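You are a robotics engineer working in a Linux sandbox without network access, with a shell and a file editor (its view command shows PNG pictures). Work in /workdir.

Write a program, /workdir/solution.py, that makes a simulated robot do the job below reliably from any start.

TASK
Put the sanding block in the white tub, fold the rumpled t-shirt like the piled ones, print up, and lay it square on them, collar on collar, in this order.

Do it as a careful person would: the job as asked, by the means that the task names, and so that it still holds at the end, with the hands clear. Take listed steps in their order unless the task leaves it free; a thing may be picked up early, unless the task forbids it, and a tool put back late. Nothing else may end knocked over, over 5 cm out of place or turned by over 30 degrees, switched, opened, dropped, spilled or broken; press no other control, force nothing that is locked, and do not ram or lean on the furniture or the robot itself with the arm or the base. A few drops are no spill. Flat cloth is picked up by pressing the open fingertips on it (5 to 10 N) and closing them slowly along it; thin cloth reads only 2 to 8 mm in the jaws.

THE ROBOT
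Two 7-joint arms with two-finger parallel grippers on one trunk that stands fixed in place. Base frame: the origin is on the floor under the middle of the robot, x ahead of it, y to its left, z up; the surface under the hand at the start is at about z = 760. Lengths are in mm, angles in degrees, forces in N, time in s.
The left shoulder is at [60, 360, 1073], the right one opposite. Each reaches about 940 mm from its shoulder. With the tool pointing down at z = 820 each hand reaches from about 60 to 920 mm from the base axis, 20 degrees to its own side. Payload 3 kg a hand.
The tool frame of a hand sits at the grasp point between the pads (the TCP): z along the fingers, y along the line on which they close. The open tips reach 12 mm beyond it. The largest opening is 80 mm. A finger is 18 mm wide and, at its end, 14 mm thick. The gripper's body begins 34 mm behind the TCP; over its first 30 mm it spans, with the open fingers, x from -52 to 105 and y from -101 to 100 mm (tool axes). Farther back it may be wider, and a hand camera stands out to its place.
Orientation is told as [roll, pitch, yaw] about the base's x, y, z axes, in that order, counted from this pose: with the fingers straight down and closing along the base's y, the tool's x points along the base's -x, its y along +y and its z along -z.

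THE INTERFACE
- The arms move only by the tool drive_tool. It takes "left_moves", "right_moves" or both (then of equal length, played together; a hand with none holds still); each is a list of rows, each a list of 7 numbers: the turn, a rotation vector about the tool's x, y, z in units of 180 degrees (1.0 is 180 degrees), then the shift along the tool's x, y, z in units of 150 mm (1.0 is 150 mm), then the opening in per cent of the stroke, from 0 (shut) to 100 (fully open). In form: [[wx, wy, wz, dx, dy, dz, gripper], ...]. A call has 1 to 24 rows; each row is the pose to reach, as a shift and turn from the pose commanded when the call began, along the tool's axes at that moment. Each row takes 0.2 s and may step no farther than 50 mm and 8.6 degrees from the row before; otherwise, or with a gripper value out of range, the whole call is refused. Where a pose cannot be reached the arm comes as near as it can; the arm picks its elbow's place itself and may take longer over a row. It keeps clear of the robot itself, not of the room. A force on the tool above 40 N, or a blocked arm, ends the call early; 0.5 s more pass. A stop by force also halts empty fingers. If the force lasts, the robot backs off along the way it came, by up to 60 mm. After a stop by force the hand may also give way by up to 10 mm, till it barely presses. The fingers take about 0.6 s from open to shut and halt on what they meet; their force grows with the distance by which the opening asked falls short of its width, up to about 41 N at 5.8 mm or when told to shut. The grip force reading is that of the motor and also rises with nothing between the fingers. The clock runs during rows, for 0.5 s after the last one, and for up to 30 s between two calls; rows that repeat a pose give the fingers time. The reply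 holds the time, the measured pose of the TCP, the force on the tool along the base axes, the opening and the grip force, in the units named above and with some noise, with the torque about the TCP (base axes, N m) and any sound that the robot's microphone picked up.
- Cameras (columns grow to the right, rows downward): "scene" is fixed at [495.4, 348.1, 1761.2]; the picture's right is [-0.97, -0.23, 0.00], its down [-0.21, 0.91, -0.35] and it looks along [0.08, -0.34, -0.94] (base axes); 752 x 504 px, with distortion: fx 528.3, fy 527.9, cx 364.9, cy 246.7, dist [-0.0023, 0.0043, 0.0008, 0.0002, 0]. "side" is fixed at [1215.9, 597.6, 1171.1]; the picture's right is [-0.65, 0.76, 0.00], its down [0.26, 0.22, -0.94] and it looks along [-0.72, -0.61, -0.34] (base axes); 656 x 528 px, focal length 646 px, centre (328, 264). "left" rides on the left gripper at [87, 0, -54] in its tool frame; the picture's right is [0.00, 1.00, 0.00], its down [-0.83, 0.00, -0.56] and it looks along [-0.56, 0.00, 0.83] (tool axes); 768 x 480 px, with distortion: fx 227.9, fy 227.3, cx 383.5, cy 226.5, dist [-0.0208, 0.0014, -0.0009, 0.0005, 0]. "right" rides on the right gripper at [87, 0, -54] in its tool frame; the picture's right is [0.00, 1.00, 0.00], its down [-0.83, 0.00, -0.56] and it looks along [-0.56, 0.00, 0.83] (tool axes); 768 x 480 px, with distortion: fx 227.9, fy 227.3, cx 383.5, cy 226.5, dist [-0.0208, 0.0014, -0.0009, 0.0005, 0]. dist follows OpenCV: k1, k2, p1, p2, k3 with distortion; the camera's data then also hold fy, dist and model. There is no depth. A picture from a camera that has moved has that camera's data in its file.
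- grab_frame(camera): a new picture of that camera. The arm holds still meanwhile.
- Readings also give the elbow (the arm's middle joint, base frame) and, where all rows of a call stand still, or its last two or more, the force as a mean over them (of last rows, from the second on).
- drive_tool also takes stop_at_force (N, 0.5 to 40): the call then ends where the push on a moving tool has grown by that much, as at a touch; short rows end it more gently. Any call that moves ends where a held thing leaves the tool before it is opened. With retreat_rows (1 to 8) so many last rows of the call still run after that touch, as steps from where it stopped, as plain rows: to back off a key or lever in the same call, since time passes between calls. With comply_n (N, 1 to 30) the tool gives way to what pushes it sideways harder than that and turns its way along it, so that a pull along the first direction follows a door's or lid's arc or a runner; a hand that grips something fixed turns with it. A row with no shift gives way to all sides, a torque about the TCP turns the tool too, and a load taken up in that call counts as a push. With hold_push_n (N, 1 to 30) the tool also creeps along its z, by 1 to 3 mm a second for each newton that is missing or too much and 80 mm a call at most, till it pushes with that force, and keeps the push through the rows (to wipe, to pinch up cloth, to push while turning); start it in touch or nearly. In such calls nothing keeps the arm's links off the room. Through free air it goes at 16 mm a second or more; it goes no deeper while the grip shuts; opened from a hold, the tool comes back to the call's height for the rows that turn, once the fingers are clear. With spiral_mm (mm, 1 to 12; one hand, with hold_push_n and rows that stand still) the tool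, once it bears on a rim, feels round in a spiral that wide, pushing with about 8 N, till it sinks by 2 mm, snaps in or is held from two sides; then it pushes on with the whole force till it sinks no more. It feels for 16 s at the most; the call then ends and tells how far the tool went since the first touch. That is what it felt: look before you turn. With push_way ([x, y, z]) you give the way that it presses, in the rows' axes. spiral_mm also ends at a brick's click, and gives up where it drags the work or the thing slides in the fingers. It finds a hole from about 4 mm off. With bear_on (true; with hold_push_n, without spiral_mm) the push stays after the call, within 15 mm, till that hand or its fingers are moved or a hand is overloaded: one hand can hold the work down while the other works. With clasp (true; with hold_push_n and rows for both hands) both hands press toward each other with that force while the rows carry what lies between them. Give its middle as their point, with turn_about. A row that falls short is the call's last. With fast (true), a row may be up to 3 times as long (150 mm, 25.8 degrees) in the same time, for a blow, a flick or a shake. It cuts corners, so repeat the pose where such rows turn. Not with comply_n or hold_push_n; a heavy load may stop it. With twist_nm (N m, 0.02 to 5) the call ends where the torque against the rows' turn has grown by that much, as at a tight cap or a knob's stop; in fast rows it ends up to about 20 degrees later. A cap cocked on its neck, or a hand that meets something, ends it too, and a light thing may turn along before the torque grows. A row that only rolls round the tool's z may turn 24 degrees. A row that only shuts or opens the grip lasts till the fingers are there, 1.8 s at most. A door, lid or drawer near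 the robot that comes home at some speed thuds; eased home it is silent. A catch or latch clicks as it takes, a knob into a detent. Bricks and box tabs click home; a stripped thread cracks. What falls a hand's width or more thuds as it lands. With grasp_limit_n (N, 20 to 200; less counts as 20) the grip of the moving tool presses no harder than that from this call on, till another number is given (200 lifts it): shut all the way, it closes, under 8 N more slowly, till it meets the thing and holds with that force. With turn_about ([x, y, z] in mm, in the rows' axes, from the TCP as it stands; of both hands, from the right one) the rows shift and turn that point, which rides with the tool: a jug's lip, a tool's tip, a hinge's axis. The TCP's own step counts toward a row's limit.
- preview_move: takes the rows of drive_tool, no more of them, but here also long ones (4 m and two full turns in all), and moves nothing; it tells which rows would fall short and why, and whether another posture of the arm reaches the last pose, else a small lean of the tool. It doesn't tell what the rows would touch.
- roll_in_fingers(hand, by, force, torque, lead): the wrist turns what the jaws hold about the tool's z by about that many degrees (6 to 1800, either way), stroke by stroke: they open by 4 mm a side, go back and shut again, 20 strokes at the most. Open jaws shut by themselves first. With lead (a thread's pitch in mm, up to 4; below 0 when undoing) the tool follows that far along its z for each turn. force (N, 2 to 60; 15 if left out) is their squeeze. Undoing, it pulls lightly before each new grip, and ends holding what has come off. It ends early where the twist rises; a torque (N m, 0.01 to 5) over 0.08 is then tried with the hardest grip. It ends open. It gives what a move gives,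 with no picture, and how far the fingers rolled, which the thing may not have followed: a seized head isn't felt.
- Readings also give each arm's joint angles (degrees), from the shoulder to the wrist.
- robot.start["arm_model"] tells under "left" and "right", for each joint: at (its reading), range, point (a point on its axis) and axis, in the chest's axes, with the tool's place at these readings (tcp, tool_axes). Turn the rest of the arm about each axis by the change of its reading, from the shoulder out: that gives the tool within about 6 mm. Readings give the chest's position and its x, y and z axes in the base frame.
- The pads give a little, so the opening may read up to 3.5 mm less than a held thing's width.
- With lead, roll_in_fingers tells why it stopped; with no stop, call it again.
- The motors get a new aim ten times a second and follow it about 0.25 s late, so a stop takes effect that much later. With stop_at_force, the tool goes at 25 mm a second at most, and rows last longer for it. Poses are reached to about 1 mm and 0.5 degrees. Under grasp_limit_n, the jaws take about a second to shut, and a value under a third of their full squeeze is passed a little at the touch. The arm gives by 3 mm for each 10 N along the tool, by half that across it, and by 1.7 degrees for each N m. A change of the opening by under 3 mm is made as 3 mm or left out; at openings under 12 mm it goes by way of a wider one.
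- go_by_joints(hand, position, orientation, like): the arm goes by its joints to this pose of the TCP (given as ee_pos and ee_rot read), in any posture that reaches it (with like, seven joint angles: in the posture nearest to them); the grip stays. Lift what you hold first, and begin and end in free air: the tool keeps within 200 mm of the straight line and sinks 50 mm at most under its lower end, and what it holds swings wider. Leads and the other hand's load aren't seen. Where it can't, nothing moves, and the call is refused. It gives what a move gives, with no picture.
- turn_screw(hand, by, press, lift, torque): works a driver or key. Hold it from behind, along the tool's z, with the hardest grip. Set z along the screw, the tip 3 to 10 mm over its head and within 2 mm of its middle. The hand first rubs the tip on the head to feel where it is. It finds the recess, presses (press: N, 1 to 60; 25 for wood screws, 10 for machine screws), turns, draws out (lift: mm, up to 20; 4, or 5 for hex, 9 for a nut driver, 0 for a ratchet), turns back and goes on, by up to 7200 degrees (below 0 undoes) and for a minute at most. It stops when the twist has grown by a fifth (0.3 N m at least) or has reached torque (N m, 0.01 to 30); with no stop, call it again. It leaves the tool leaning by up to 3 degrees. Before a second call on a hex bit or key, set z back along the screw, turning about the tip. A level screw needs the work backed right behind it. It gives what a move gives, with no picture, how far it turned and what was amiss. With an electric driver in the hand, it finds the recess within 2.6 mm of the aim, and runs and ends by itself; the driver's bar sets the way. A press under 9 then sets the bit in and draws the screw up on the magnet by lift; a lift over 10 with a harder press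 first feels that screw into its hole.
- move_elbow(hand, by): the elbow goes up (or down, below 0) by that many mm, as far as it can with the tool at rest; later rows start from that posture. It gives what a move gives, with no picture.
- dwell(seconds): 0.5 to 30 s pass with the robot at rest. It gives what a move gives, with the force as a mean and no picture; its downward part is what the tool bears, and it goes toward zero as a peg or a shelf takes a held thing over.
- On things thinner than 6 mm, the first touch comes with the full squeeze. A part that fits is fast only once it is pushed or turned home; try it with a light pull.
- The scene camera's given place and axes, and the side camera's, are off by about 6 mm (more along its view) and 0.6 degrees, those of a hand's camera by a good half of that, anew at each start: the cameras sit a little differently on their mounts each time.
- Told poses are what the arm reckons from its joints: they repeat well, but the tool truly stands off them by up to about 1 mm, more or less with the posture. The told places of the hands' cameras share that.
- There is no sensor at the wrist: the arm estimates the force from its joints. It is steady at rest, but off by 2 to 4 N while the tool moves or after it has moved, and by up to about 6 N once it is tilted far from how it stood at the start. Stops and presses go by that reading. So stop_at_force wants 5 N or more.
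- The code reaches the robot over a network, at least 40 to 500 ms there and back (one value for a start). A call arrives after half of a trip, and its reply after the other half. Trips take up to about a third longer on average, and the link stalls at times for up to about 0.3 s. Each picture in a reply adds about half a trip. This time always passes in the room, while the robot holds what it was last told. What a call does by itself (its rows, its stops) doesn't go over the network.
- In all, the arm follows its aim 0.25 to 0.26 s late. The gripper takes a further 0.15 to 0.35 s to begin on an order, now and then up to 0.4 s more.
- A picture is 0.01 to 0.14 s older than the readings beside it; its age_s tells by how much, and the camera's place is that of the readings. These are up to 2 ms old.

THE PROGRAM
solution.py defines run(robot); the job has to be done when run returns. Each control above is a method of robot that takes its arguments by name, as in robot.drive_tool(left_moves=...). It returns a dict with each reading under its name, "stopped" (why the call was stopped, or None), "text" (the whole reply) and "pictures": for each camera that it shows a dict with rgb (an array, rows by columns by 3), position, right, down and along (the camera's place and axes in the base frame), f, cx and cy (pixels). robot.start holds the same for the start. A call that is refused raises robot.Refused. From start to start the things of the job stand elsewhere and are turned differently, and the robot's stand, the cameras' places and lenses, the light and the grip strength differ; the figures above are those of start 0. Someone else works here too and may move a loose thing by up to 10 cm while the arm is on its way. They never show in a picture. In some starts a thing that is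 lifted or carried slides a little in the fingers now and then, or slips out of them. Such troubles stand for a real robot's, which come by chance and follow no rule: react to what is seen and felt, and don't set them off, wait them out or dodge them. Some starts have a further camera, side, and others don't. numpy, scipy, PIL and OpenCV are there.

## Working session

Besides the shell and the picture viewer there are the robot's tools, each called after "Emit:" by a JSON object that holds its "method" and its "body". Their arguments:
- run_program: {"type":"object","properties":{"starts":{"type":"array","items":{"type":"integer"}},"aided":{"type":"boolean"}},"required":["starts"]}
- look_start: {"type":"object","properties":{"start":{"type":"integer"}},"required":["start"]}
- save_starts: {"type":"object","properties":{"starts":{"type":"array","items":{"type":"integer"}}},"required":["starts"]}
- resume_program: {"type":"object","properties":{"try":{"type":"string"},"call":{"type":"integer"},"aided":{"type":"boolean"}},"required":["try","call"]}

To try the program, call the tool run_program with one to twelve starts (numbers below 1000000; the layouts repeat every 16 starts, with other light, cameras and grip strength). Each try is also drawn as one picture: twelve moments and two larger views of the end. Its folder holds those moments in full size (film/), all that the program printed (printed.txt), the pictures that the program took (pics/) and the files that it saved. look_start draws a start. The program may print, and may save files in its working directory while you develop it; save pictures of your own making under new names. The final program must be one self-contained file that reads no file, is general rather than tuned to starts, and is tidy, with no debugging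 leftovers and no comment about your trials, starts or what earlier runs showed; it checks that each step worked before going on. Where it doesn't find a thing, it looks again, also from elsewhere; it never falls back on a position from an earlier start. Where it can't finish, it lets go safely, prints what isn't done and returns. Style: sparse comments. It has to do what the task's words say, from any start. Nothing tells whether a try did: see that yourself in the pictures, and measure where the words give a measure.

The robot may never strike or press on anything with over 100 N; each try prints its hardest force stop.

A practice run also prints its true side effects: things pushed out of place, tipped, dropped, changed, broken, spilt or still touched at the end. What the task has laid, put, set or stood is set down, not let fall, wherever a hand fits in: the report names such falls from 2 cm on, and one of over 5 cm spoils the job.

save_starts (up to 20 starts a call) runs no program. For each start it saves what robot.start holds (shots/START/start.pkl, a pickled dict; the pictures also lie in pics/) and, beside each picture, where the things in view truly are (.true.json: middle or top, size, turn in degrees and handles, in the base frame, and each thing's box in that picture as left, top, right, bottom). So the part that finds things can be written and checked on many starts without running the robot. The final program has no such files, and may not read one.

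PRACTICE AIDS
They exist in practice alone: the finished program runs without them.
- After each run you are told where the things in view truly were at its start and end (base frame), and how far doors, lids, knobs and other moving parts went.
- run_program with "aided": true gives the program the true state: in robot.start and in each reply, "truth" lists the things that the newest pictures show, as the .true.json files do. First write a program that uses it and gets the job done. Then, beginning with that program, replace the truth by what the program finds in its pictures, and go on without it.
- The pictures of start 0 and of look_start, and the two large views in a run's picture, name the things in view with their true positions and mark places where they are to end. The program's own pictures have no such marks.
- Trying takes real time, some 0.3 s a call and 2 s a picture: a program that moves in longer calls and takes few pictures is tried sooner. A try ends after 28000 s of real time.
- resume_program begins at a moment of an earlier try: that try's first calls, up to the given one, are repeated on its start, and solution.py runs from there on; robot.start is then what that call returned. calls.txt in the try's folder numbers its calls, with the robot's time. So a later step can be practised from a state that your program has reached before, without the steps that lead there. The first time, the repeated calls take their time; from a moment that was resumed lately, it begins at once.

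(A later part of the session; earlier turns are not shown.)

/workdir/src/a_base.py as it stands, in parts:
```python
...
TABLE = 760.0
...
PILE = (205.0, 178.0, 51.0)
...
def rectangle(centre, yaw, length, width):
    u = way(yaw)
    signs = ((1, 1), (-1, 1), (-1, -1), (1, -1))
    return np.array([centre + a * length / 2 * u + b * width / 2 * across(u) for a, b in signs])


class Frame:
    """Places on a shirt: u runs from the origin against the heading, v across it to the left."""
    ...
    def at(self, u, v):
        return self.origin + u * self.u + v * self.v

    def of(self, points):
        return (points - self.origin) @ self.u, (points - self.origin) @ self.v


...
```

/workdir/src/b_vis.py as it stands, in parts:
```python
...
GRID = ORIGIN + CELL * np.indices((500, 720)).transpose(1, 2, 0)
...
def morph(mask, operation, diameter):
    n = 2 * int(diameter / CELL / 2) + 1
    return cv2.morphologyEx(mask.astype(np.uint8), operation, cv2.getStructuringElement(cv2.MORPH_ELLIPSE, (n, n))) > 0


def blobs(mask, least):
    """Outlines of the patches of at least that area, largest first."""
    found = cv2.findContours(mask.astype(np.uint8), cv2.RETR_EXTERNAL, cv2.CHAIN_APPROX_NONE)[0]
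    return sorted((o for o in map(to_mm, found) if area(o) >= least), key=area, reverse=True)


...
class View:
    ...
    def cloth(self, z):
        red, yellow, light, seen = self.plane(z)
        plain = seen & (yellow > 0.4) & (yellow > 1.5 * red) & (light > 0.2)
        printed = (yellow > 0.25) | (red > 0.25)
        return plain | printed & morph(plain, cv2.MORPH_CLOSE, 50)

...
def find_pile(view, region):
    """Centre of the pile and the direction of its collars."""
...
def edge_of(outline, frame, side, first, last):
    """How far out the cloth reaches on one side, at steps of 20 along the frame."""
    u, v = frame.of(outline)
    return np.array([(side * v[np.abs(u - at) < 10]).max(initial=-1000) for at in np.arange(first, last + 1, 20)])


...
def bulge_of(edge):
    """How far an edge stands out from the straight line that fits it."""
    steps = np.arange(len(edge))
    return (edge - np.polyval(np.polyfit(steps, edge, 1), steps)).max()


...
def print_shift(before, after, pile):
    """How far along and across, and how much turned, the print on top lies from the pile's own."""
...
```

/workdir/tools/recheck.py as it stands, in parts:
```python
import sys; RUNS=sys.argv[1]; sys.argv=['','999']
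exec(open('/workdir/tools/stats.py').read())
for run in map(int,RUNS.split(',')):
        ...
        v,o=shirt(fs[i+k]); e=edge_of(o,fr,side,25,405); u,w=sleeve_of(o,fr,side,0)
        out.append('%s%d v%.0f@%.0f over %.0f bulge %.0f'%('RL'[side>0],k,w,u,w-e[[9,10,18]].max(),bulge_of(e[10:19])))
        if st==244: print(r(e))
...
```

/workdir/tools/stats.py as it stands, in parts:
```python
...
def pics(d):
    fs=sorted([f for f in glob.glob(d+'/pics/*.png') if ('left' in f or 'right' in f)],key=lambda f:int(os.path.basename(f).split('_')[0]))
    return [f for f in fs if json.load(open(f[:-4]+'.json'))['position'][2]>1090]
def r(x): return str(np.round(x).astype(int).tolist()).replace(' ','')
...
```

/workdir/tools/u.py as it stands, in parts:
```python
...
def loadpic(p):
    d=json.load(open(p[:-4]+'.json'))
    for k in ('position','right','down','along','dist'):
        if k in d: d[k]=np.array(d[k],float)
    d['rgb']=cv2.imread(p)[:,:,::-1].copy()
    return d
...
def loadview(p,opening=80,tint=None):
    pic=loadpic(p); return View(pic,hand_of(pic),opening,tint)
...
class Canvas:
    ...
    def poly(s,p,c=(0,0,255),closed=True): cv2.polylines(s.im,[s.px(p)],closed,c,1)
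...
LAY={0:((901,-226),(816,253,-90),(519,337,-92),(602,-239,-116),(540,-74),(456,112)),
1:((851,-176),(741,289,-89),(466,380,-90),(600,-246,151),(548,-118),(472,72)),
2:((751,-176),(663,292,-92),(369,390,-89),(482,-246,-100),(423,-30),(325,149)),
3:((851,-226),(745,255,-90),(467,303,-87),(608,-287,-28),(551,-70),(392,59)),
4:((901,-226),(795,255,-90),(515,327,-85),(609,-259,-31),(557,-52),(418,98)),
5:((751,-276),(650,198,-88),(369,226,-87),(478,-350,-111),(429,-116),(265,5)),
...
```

View /workdir/view/a.png

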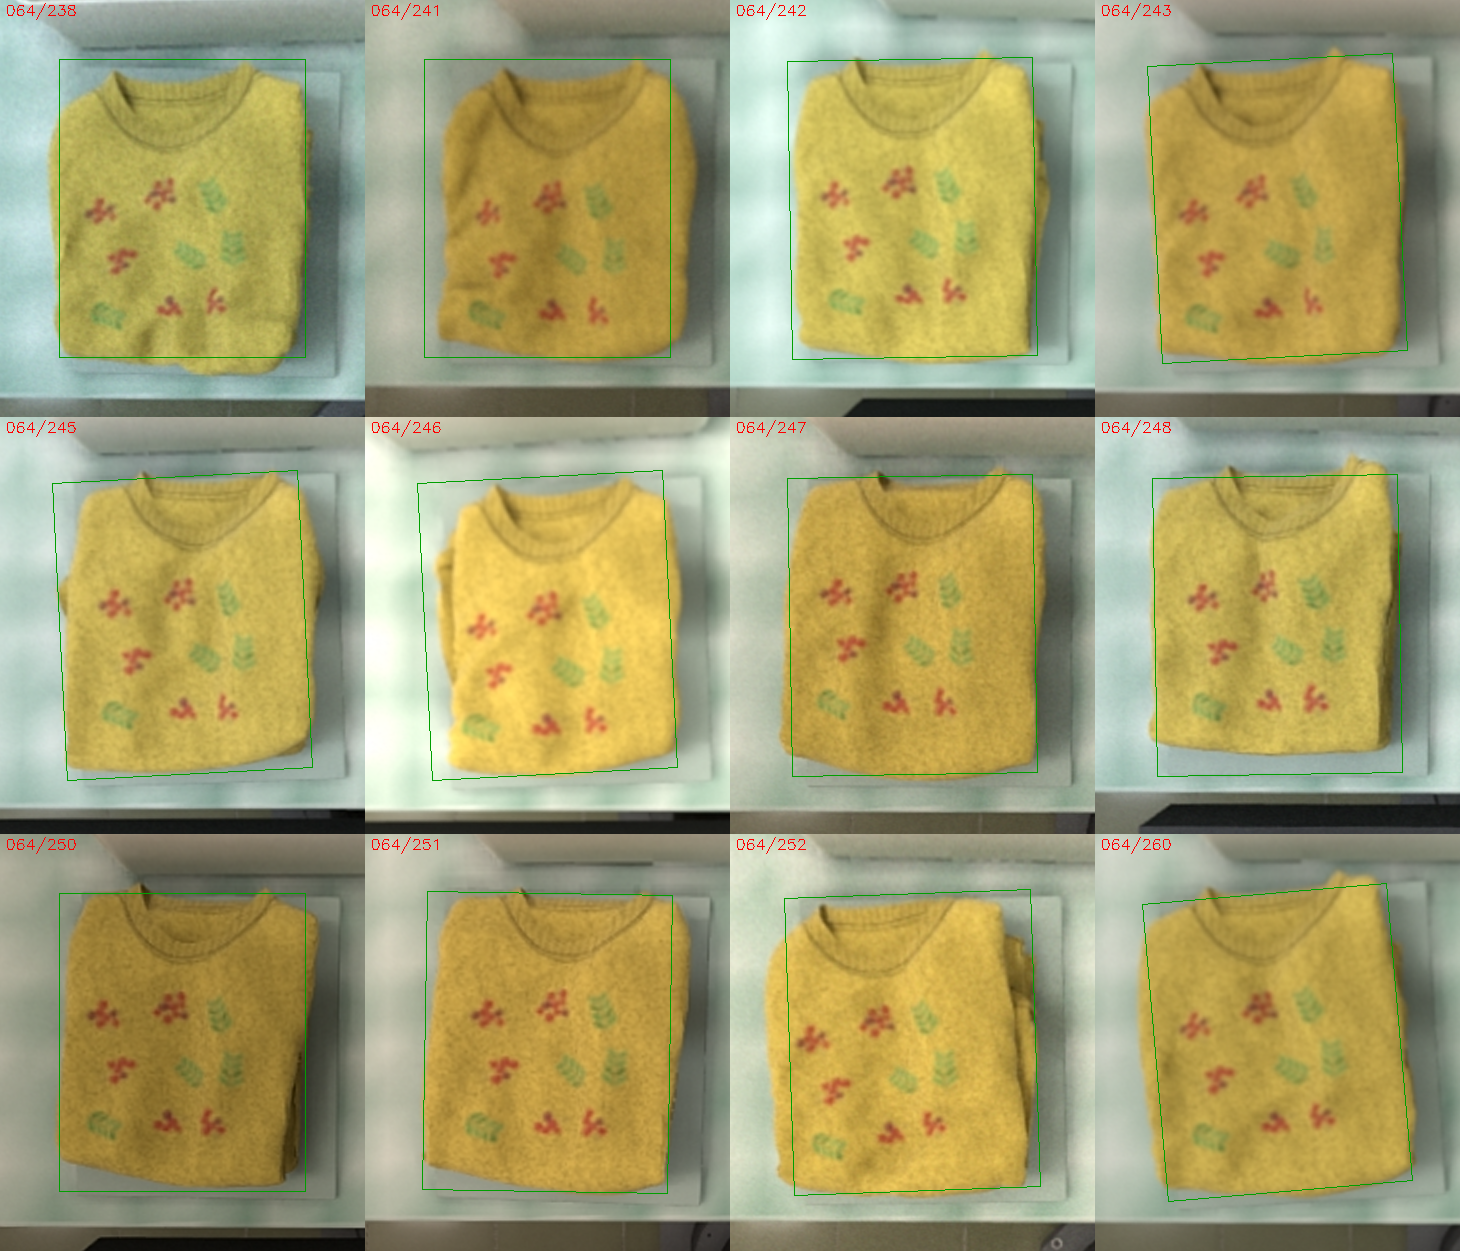

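```bash
cd /workdir && python3 - <<'E'
import sys; sys.argv=['','999']
exec(open('/workdir/tools/stats.py').read())
d='/workdir/runs/064_start252'; st=252; dd,t,p=LAY[st%16][:3]
fs=pics(d); print([os.path.basename(f)[:-4] for f in fs][:18], len(fs))
true=Frame(np.array(p[:2],float),p[2]+90); near=np.linalg.norm(GRID-p[:2],axis=2)<190
L=[f for f in fs[4:16] if 'left' in f]
b=loadview(L[0]); fp=find_pile(b,np.linalg.norm(GRID-p[:2],axis=2)<260); print(L[0],fp)
pile=Frame(Frame(*fp).at(-8,0),fp[1]); R=[]
for f in fs[5:9]:
    c=Canvas(loadpic(f),dd[0]-590,dd[0]-130,dd[1]-170,dd[1]+260,k=.85,grid=0); R.append(c.im[:390,:360])
for side,f in zip((1,-1),L[1:3]):
    v=loadview(f); o=blobs(morph(v.cloth(TABLE+PILE[2]+8)&near,cv2.MORPH_OPEN,6),20000)
    if not o: continue
    e=edge_of(o[0],pile,side,-90,90); print(f[-12:],r(e),'bulge %.0f'%bulge_of(e),'ends',np.abs(pile.of(o[0])[0]).max(),print_shift(b,v,fp),'true',r(edge_of(blobs(morph(v.cloth(TABLE+PILE[2]+14)&near,cv2.MORPH_OPEN,6),20000)[0],true,side,-80,80)))
    c=Canvas(loadpic(f),p[0]-150,p[0]+150,p[1]-140,p[1]+140,z=825,k=1.3,grid=0); c.poly(rectangle(np.array(p[:2],float),p[2]+90,229,189),(0,160,0)); R.append(c.im[:390,:360])
while len(R)%3: R.append(R[0]*0)
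cv2.imwrite('/workdir/view/a.png',np.vstack([np.hstack(R[i:i+3]) for i in range(0,len(R),3)]))
E
grep -n -i "stop" runs/064_start241/calls.txt runs/064_start252/calls.txt | head
```

```text
['000_left', '000_right', '002_left', '003_right', '005_left', '006_right', '028_left', '032_right', '057_right', '077_right', '096_right', '117_right', '134_right', '149_right', '165_right', '187_right', '190_left', '221_left'] 56
/workdir/runs/064_start252/pics/005_left.png (array([555., 344.]), np.float64(-0.9756097560975832))
028_left.png [86,91,91,89,86,86,84,79,77,-1000] bulge 311 ends 105.66469001411292 (-10.0, -2.0, 0) true [86,86,85,84,84,83,81,80,77]
```

View /workdir/view/a.png

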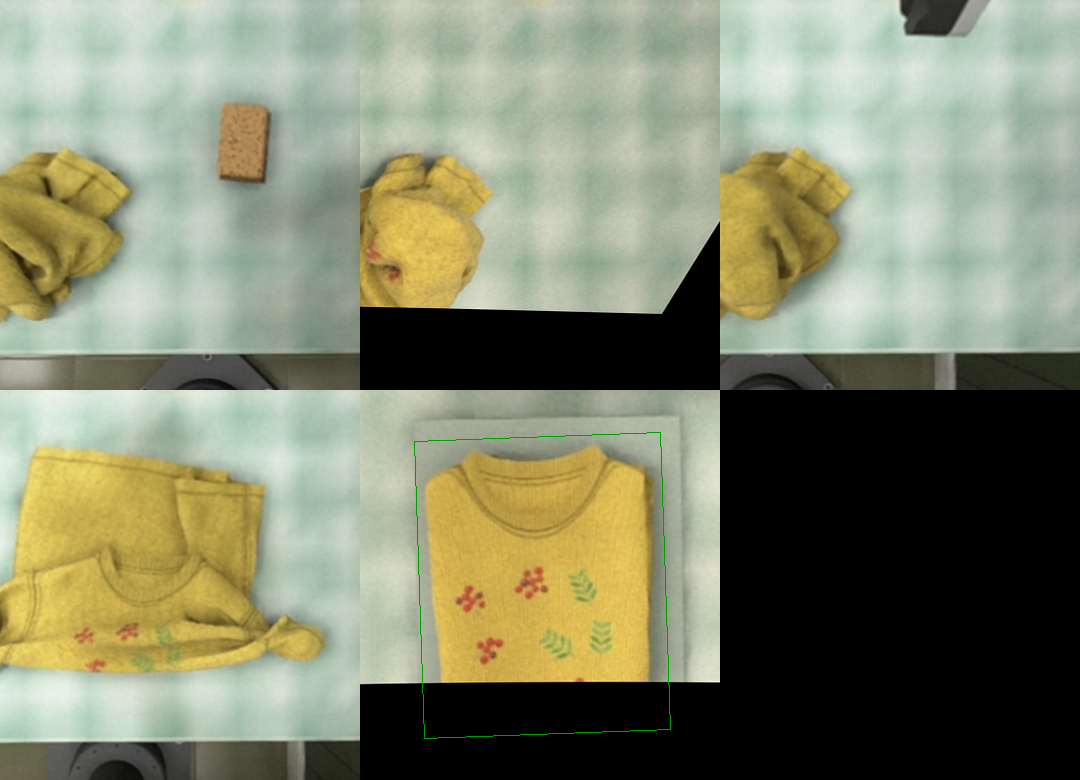

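```bash
cd /workdir && python3 - <<'E'
import sys; sys.argv=['','999']
exec(open('/workdir/tools/stats.py').read())
d='/workdir/runs/064_start252'; st=252; dd,t,p=LAY[st%16][:3]
fs=pics(d); print([os.path.basename(f)[:-4] for f in fs][16:22], len(fs))
true=Frame(np.array(p[:2],float),p[2]+90); near=np.linalg.norm(GRID-p[:2],axis=2)<190
L=[f for f in fs[16:20] if 'left' in f]
b=loadview(L[0]); fp=find_pile(b,np.linalg.norm(GRID-p[:2],axis=2)<260); print(L[0],fp)
pile=Frame(Frame(*fp).at(-8,0),fp[1]); R=[]
for f in fs[10:16]:
    c=Canvas(loadpic(f),dd[0]-610,dd[0]-110,dd[1]-170,dd[1]+300,k=.78,grid=0); R.append(c.im[:390,:360])
for side,f in zip((1,-1),L[1:3]):
    v=loadview(f); o=blobs(morph(v.cloth(TABLE+PILE[2]+8)&near,cv2.MORPH_OPEN,6),20000)
    if not o: continue
    e=edge_of(o[0],pile,side,-90,90); print(f[-12:],r(e),'bulge %.0f'%bulge_of(e),'ends',np.abs(pile.of(o[0])[0]).max(),print_shift(b,v,fp),'true',r(edge_of(blobs(morph(v.cloth(TABLE+PILE[2]+14)&near,cv2.MORPH_OPEN,6),20000)[0],true,side,-80,80)))
    c=Canvas(loadpic(f),p[0]-150,p[0]+150,p[1]-140,p[1]+140,z=825,k=1.3,grid=0); c.poly(rectangle(np.array(p[:2],float),p[2]+90,229,189),(0,160,0)); R.append(c.im[:390,:360])
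while len(R)%4: R.append(R[0]*0)
cv2.imwrite('/workdir/view/a.png',np.vstack([np.hstack(R[i:i+4]) for i in range(0,len(R),4)]))
E
```

```text
['190_left', '221_left', '237_right', '256_right', '274_right', '295_right'] 56
/workdir/runs/064_start252/pics/190_left.png (array([554.7, 346.1]), np.float64(2.001748096652136))
221_left.png [101,102,102,103,104,104,101,99,94,93] bulge 4 ends 137.03526561698544 (-32.0, 10.0, 6) true [104,104,105,105,106,105,103,98,95]
```

View /workdir/view/a.png

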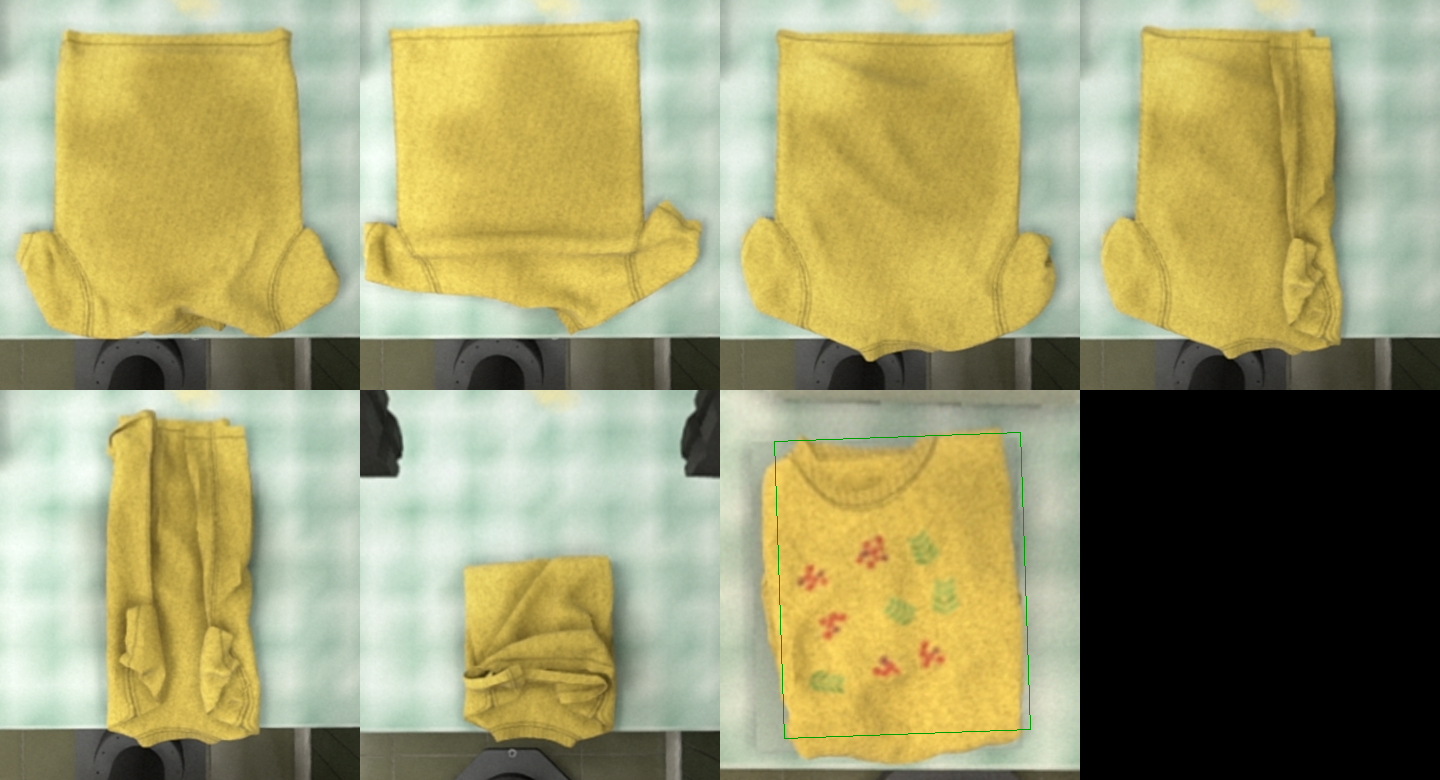

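```bash
cd /workdir && cmp solution.py runs/064_start241/solution.py && echo "solution.py is the tested file"; python3 - <<'E'
import re
for st in (241,243):
    rows=[l.split() for l in open(f'/workdir/runs/064_start{st}/calls.txt')]
    t=[0]+[float(r[1]) for r in rows]
    print(st,' '.join(('|' if r[3]=='grab_frame' else {'drive_tool':'','go_by_joints':'J','move_elbow':'E','dwell':'D'}[r[3]]+'%.1f'%(t[i+1]-t[i])) for i,r in enumerate(rows)))
E
python3 -c "
import ast;t=ast.parse(open('/workdir/solution.py').read());print([n.names[0].name if isinstance(n,ast.Import) else n.module for n in t.body if isinstance(n,(ast.Import,ast.ImportFrom))])"; grep -n "print(" solution.py; tail -20 solution.py
```

```text
solution.py is the tested file
241 2.2 | | 4.7 2.1 | 2.3 J1.5 5.0 1.9 2.7 2.4 2.2 1.7 1.9 5.0 2.7 | 2.0 | 4.0 2.6 1.5 1.9 1.3 1.9 1.2 | 3.5 1.1 | 4.4 1.7 | | 2.2 2.8 1.8 3.0 4.8 4.9 1.4 1.5 1.8 1.3 3.4 1.8 | 4.9 2.4 | | 2.2 6.6 2.5 5.0 4.7 1.6 1.7 1.8 4.1 1.9 | J2.3 4.2 2.2 | | 2.3 2.3 3.7 1.5 2.1 2.0 4.6 1.4 | 4.0 1.6 | 2.2 2.6 3.7 1.5 2.0 1.4 3.2 1.2 | 5.1 J1.9 2.7 | | 2.1 2.9 3.4 1.5 2.0 1.9 5.0 1.9 | 2.9 1.5 5.0 1.2 2.2 4.7 2.6 | | 2.9 3.2 5.1 2.3 1.5 1.8 1.7 J3.0 3.9 1.2 | 3.0 1.9 | 4.6 1.6 | | 2.1 6.5 1.8 5.7 3.7 E1.2 5.3 6.7 1.9 2.2 2.1 2.5 4.2 J2.4 1.3 5.0 5.0 1.7 1.1 1.1 2.0 1.1 | 2.3 1.2 |
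243 2.0 | | 3.3 1.6 | 1.7 2.0 1.6 1.6 3.6 2.2 1.2 1.7 | 1.4 3.9 2.0 | 1.7 2.0 1.3 1.7 3.6 | 2.9 2.2 1.2 1.6 1.1 1.4 0.9 | 3.6 1.6 | J3.1 4.7 1.6 1.7 | | 1.7 2.6 1.4 4.7 1.7 4.1 4.7 1.1 1.2 1.4 1.1 3.2 1.6 | 4.9 2.1 | | 1.7 6.2 2.2 4.7 4.3 1.3 1.4 1.4 4.1 1.6 | 5.1 1.6 | | 1.8 2.3 2.6 5.7 2.1 1.4 3.5 0.9 | 3.9 J1.9 1.7 | | 1.7 2.8 3.8 5.7 1.6 1.6 4.3 1.6 | 2.3 1.5 4.6 0.8 1.9 4.3 2.6 | | 1.9 3.1 4.6 2.0 5.6 1.4 1.3 J1.9 3.3 0.8 | 2.1 0.9 | 4.3 1.9 | | 1.7 2.5 1.3 6.4 2.3 E1.5 4.1 6.4 1.6 1.1 1.7 J5.9 2.4 3.4 1.1 4.6 4.6 1.5 0.8 0.8 1.8 0.9 | J2.1 2.4 1.6 |
['heapq', 'itertools', 'collections', 'contextlib', 'cv2', 'numpy', 'scipy.spatial.transform']
1023:            print(f"{step}: {trouble}")
1449:        print("Done: the block is in the tub and the t-shirt lies folded on the pile.")
1451:        print(f"Not done: {'; '.join(left)} ({trouble}).")
                    if self.stacked:
                        break
            near = None
        raise Trouble("the shirt could not be folded and stacked neatly")


def run(robot):
    job = Job(robot)
    left = ["put the sanding block in the tub", "fold the t-shirt and lay it on the pile"]
    try:
        view = job.survey()
        for step in (job.put_block, job.put_shirt):
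            step(view)
            left.pop(0)
        print("Done: the block is in the tub and the t-shirt lies folded on the pile.")
    except Exception as trouble:  # whatever went wrong, the hands are freed
        print(f"Not done: {'; '.join(left)} ({trouble}).")
        with suppress(Trouble, robot.Refused):
            job.free_hands()
            job.follow(*aloft(job.arms.at))
```

View /workdir/runs/064_start241/film.png

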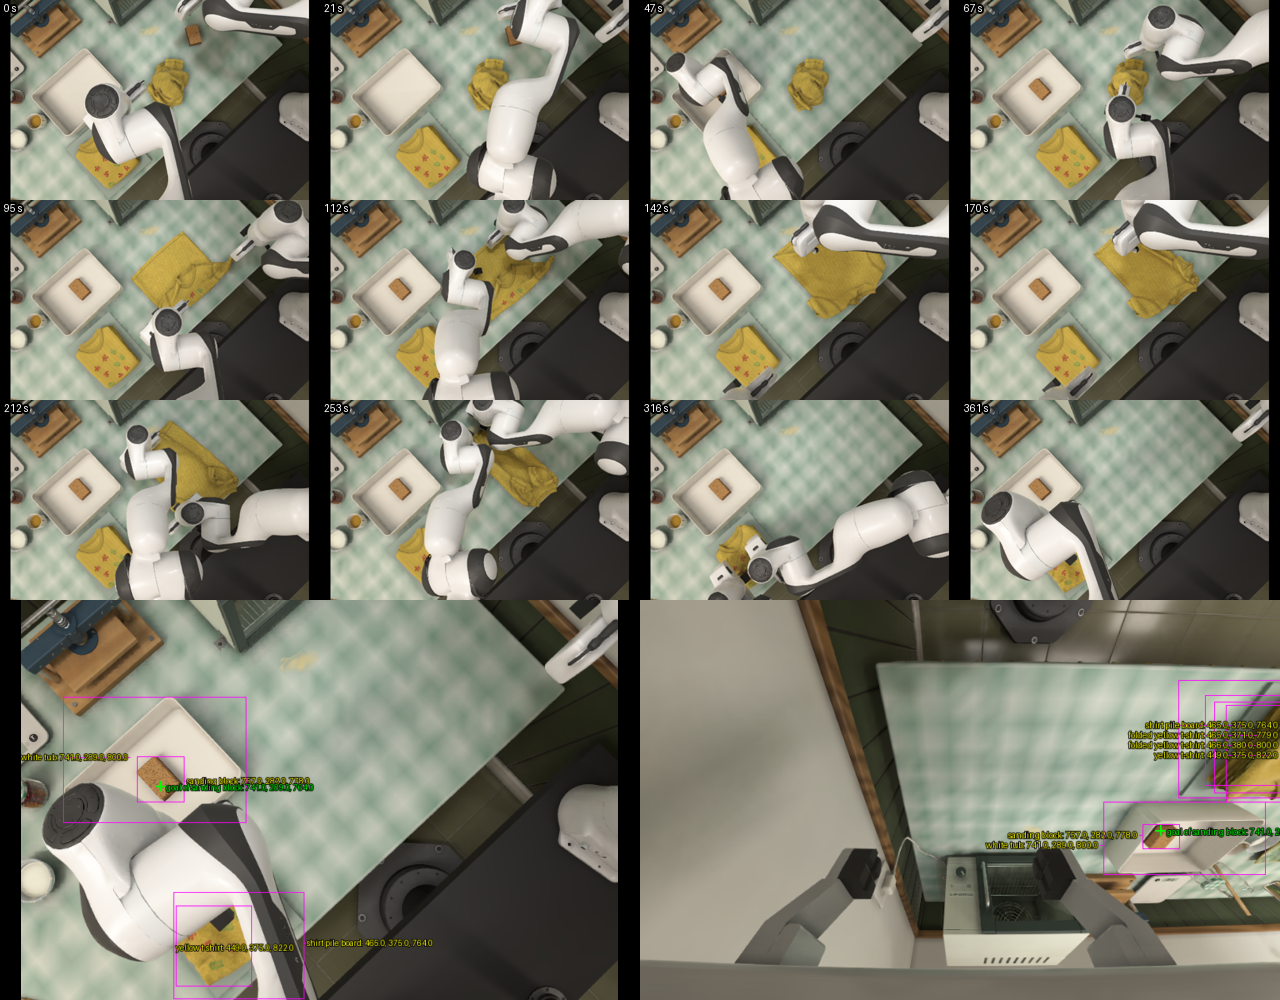

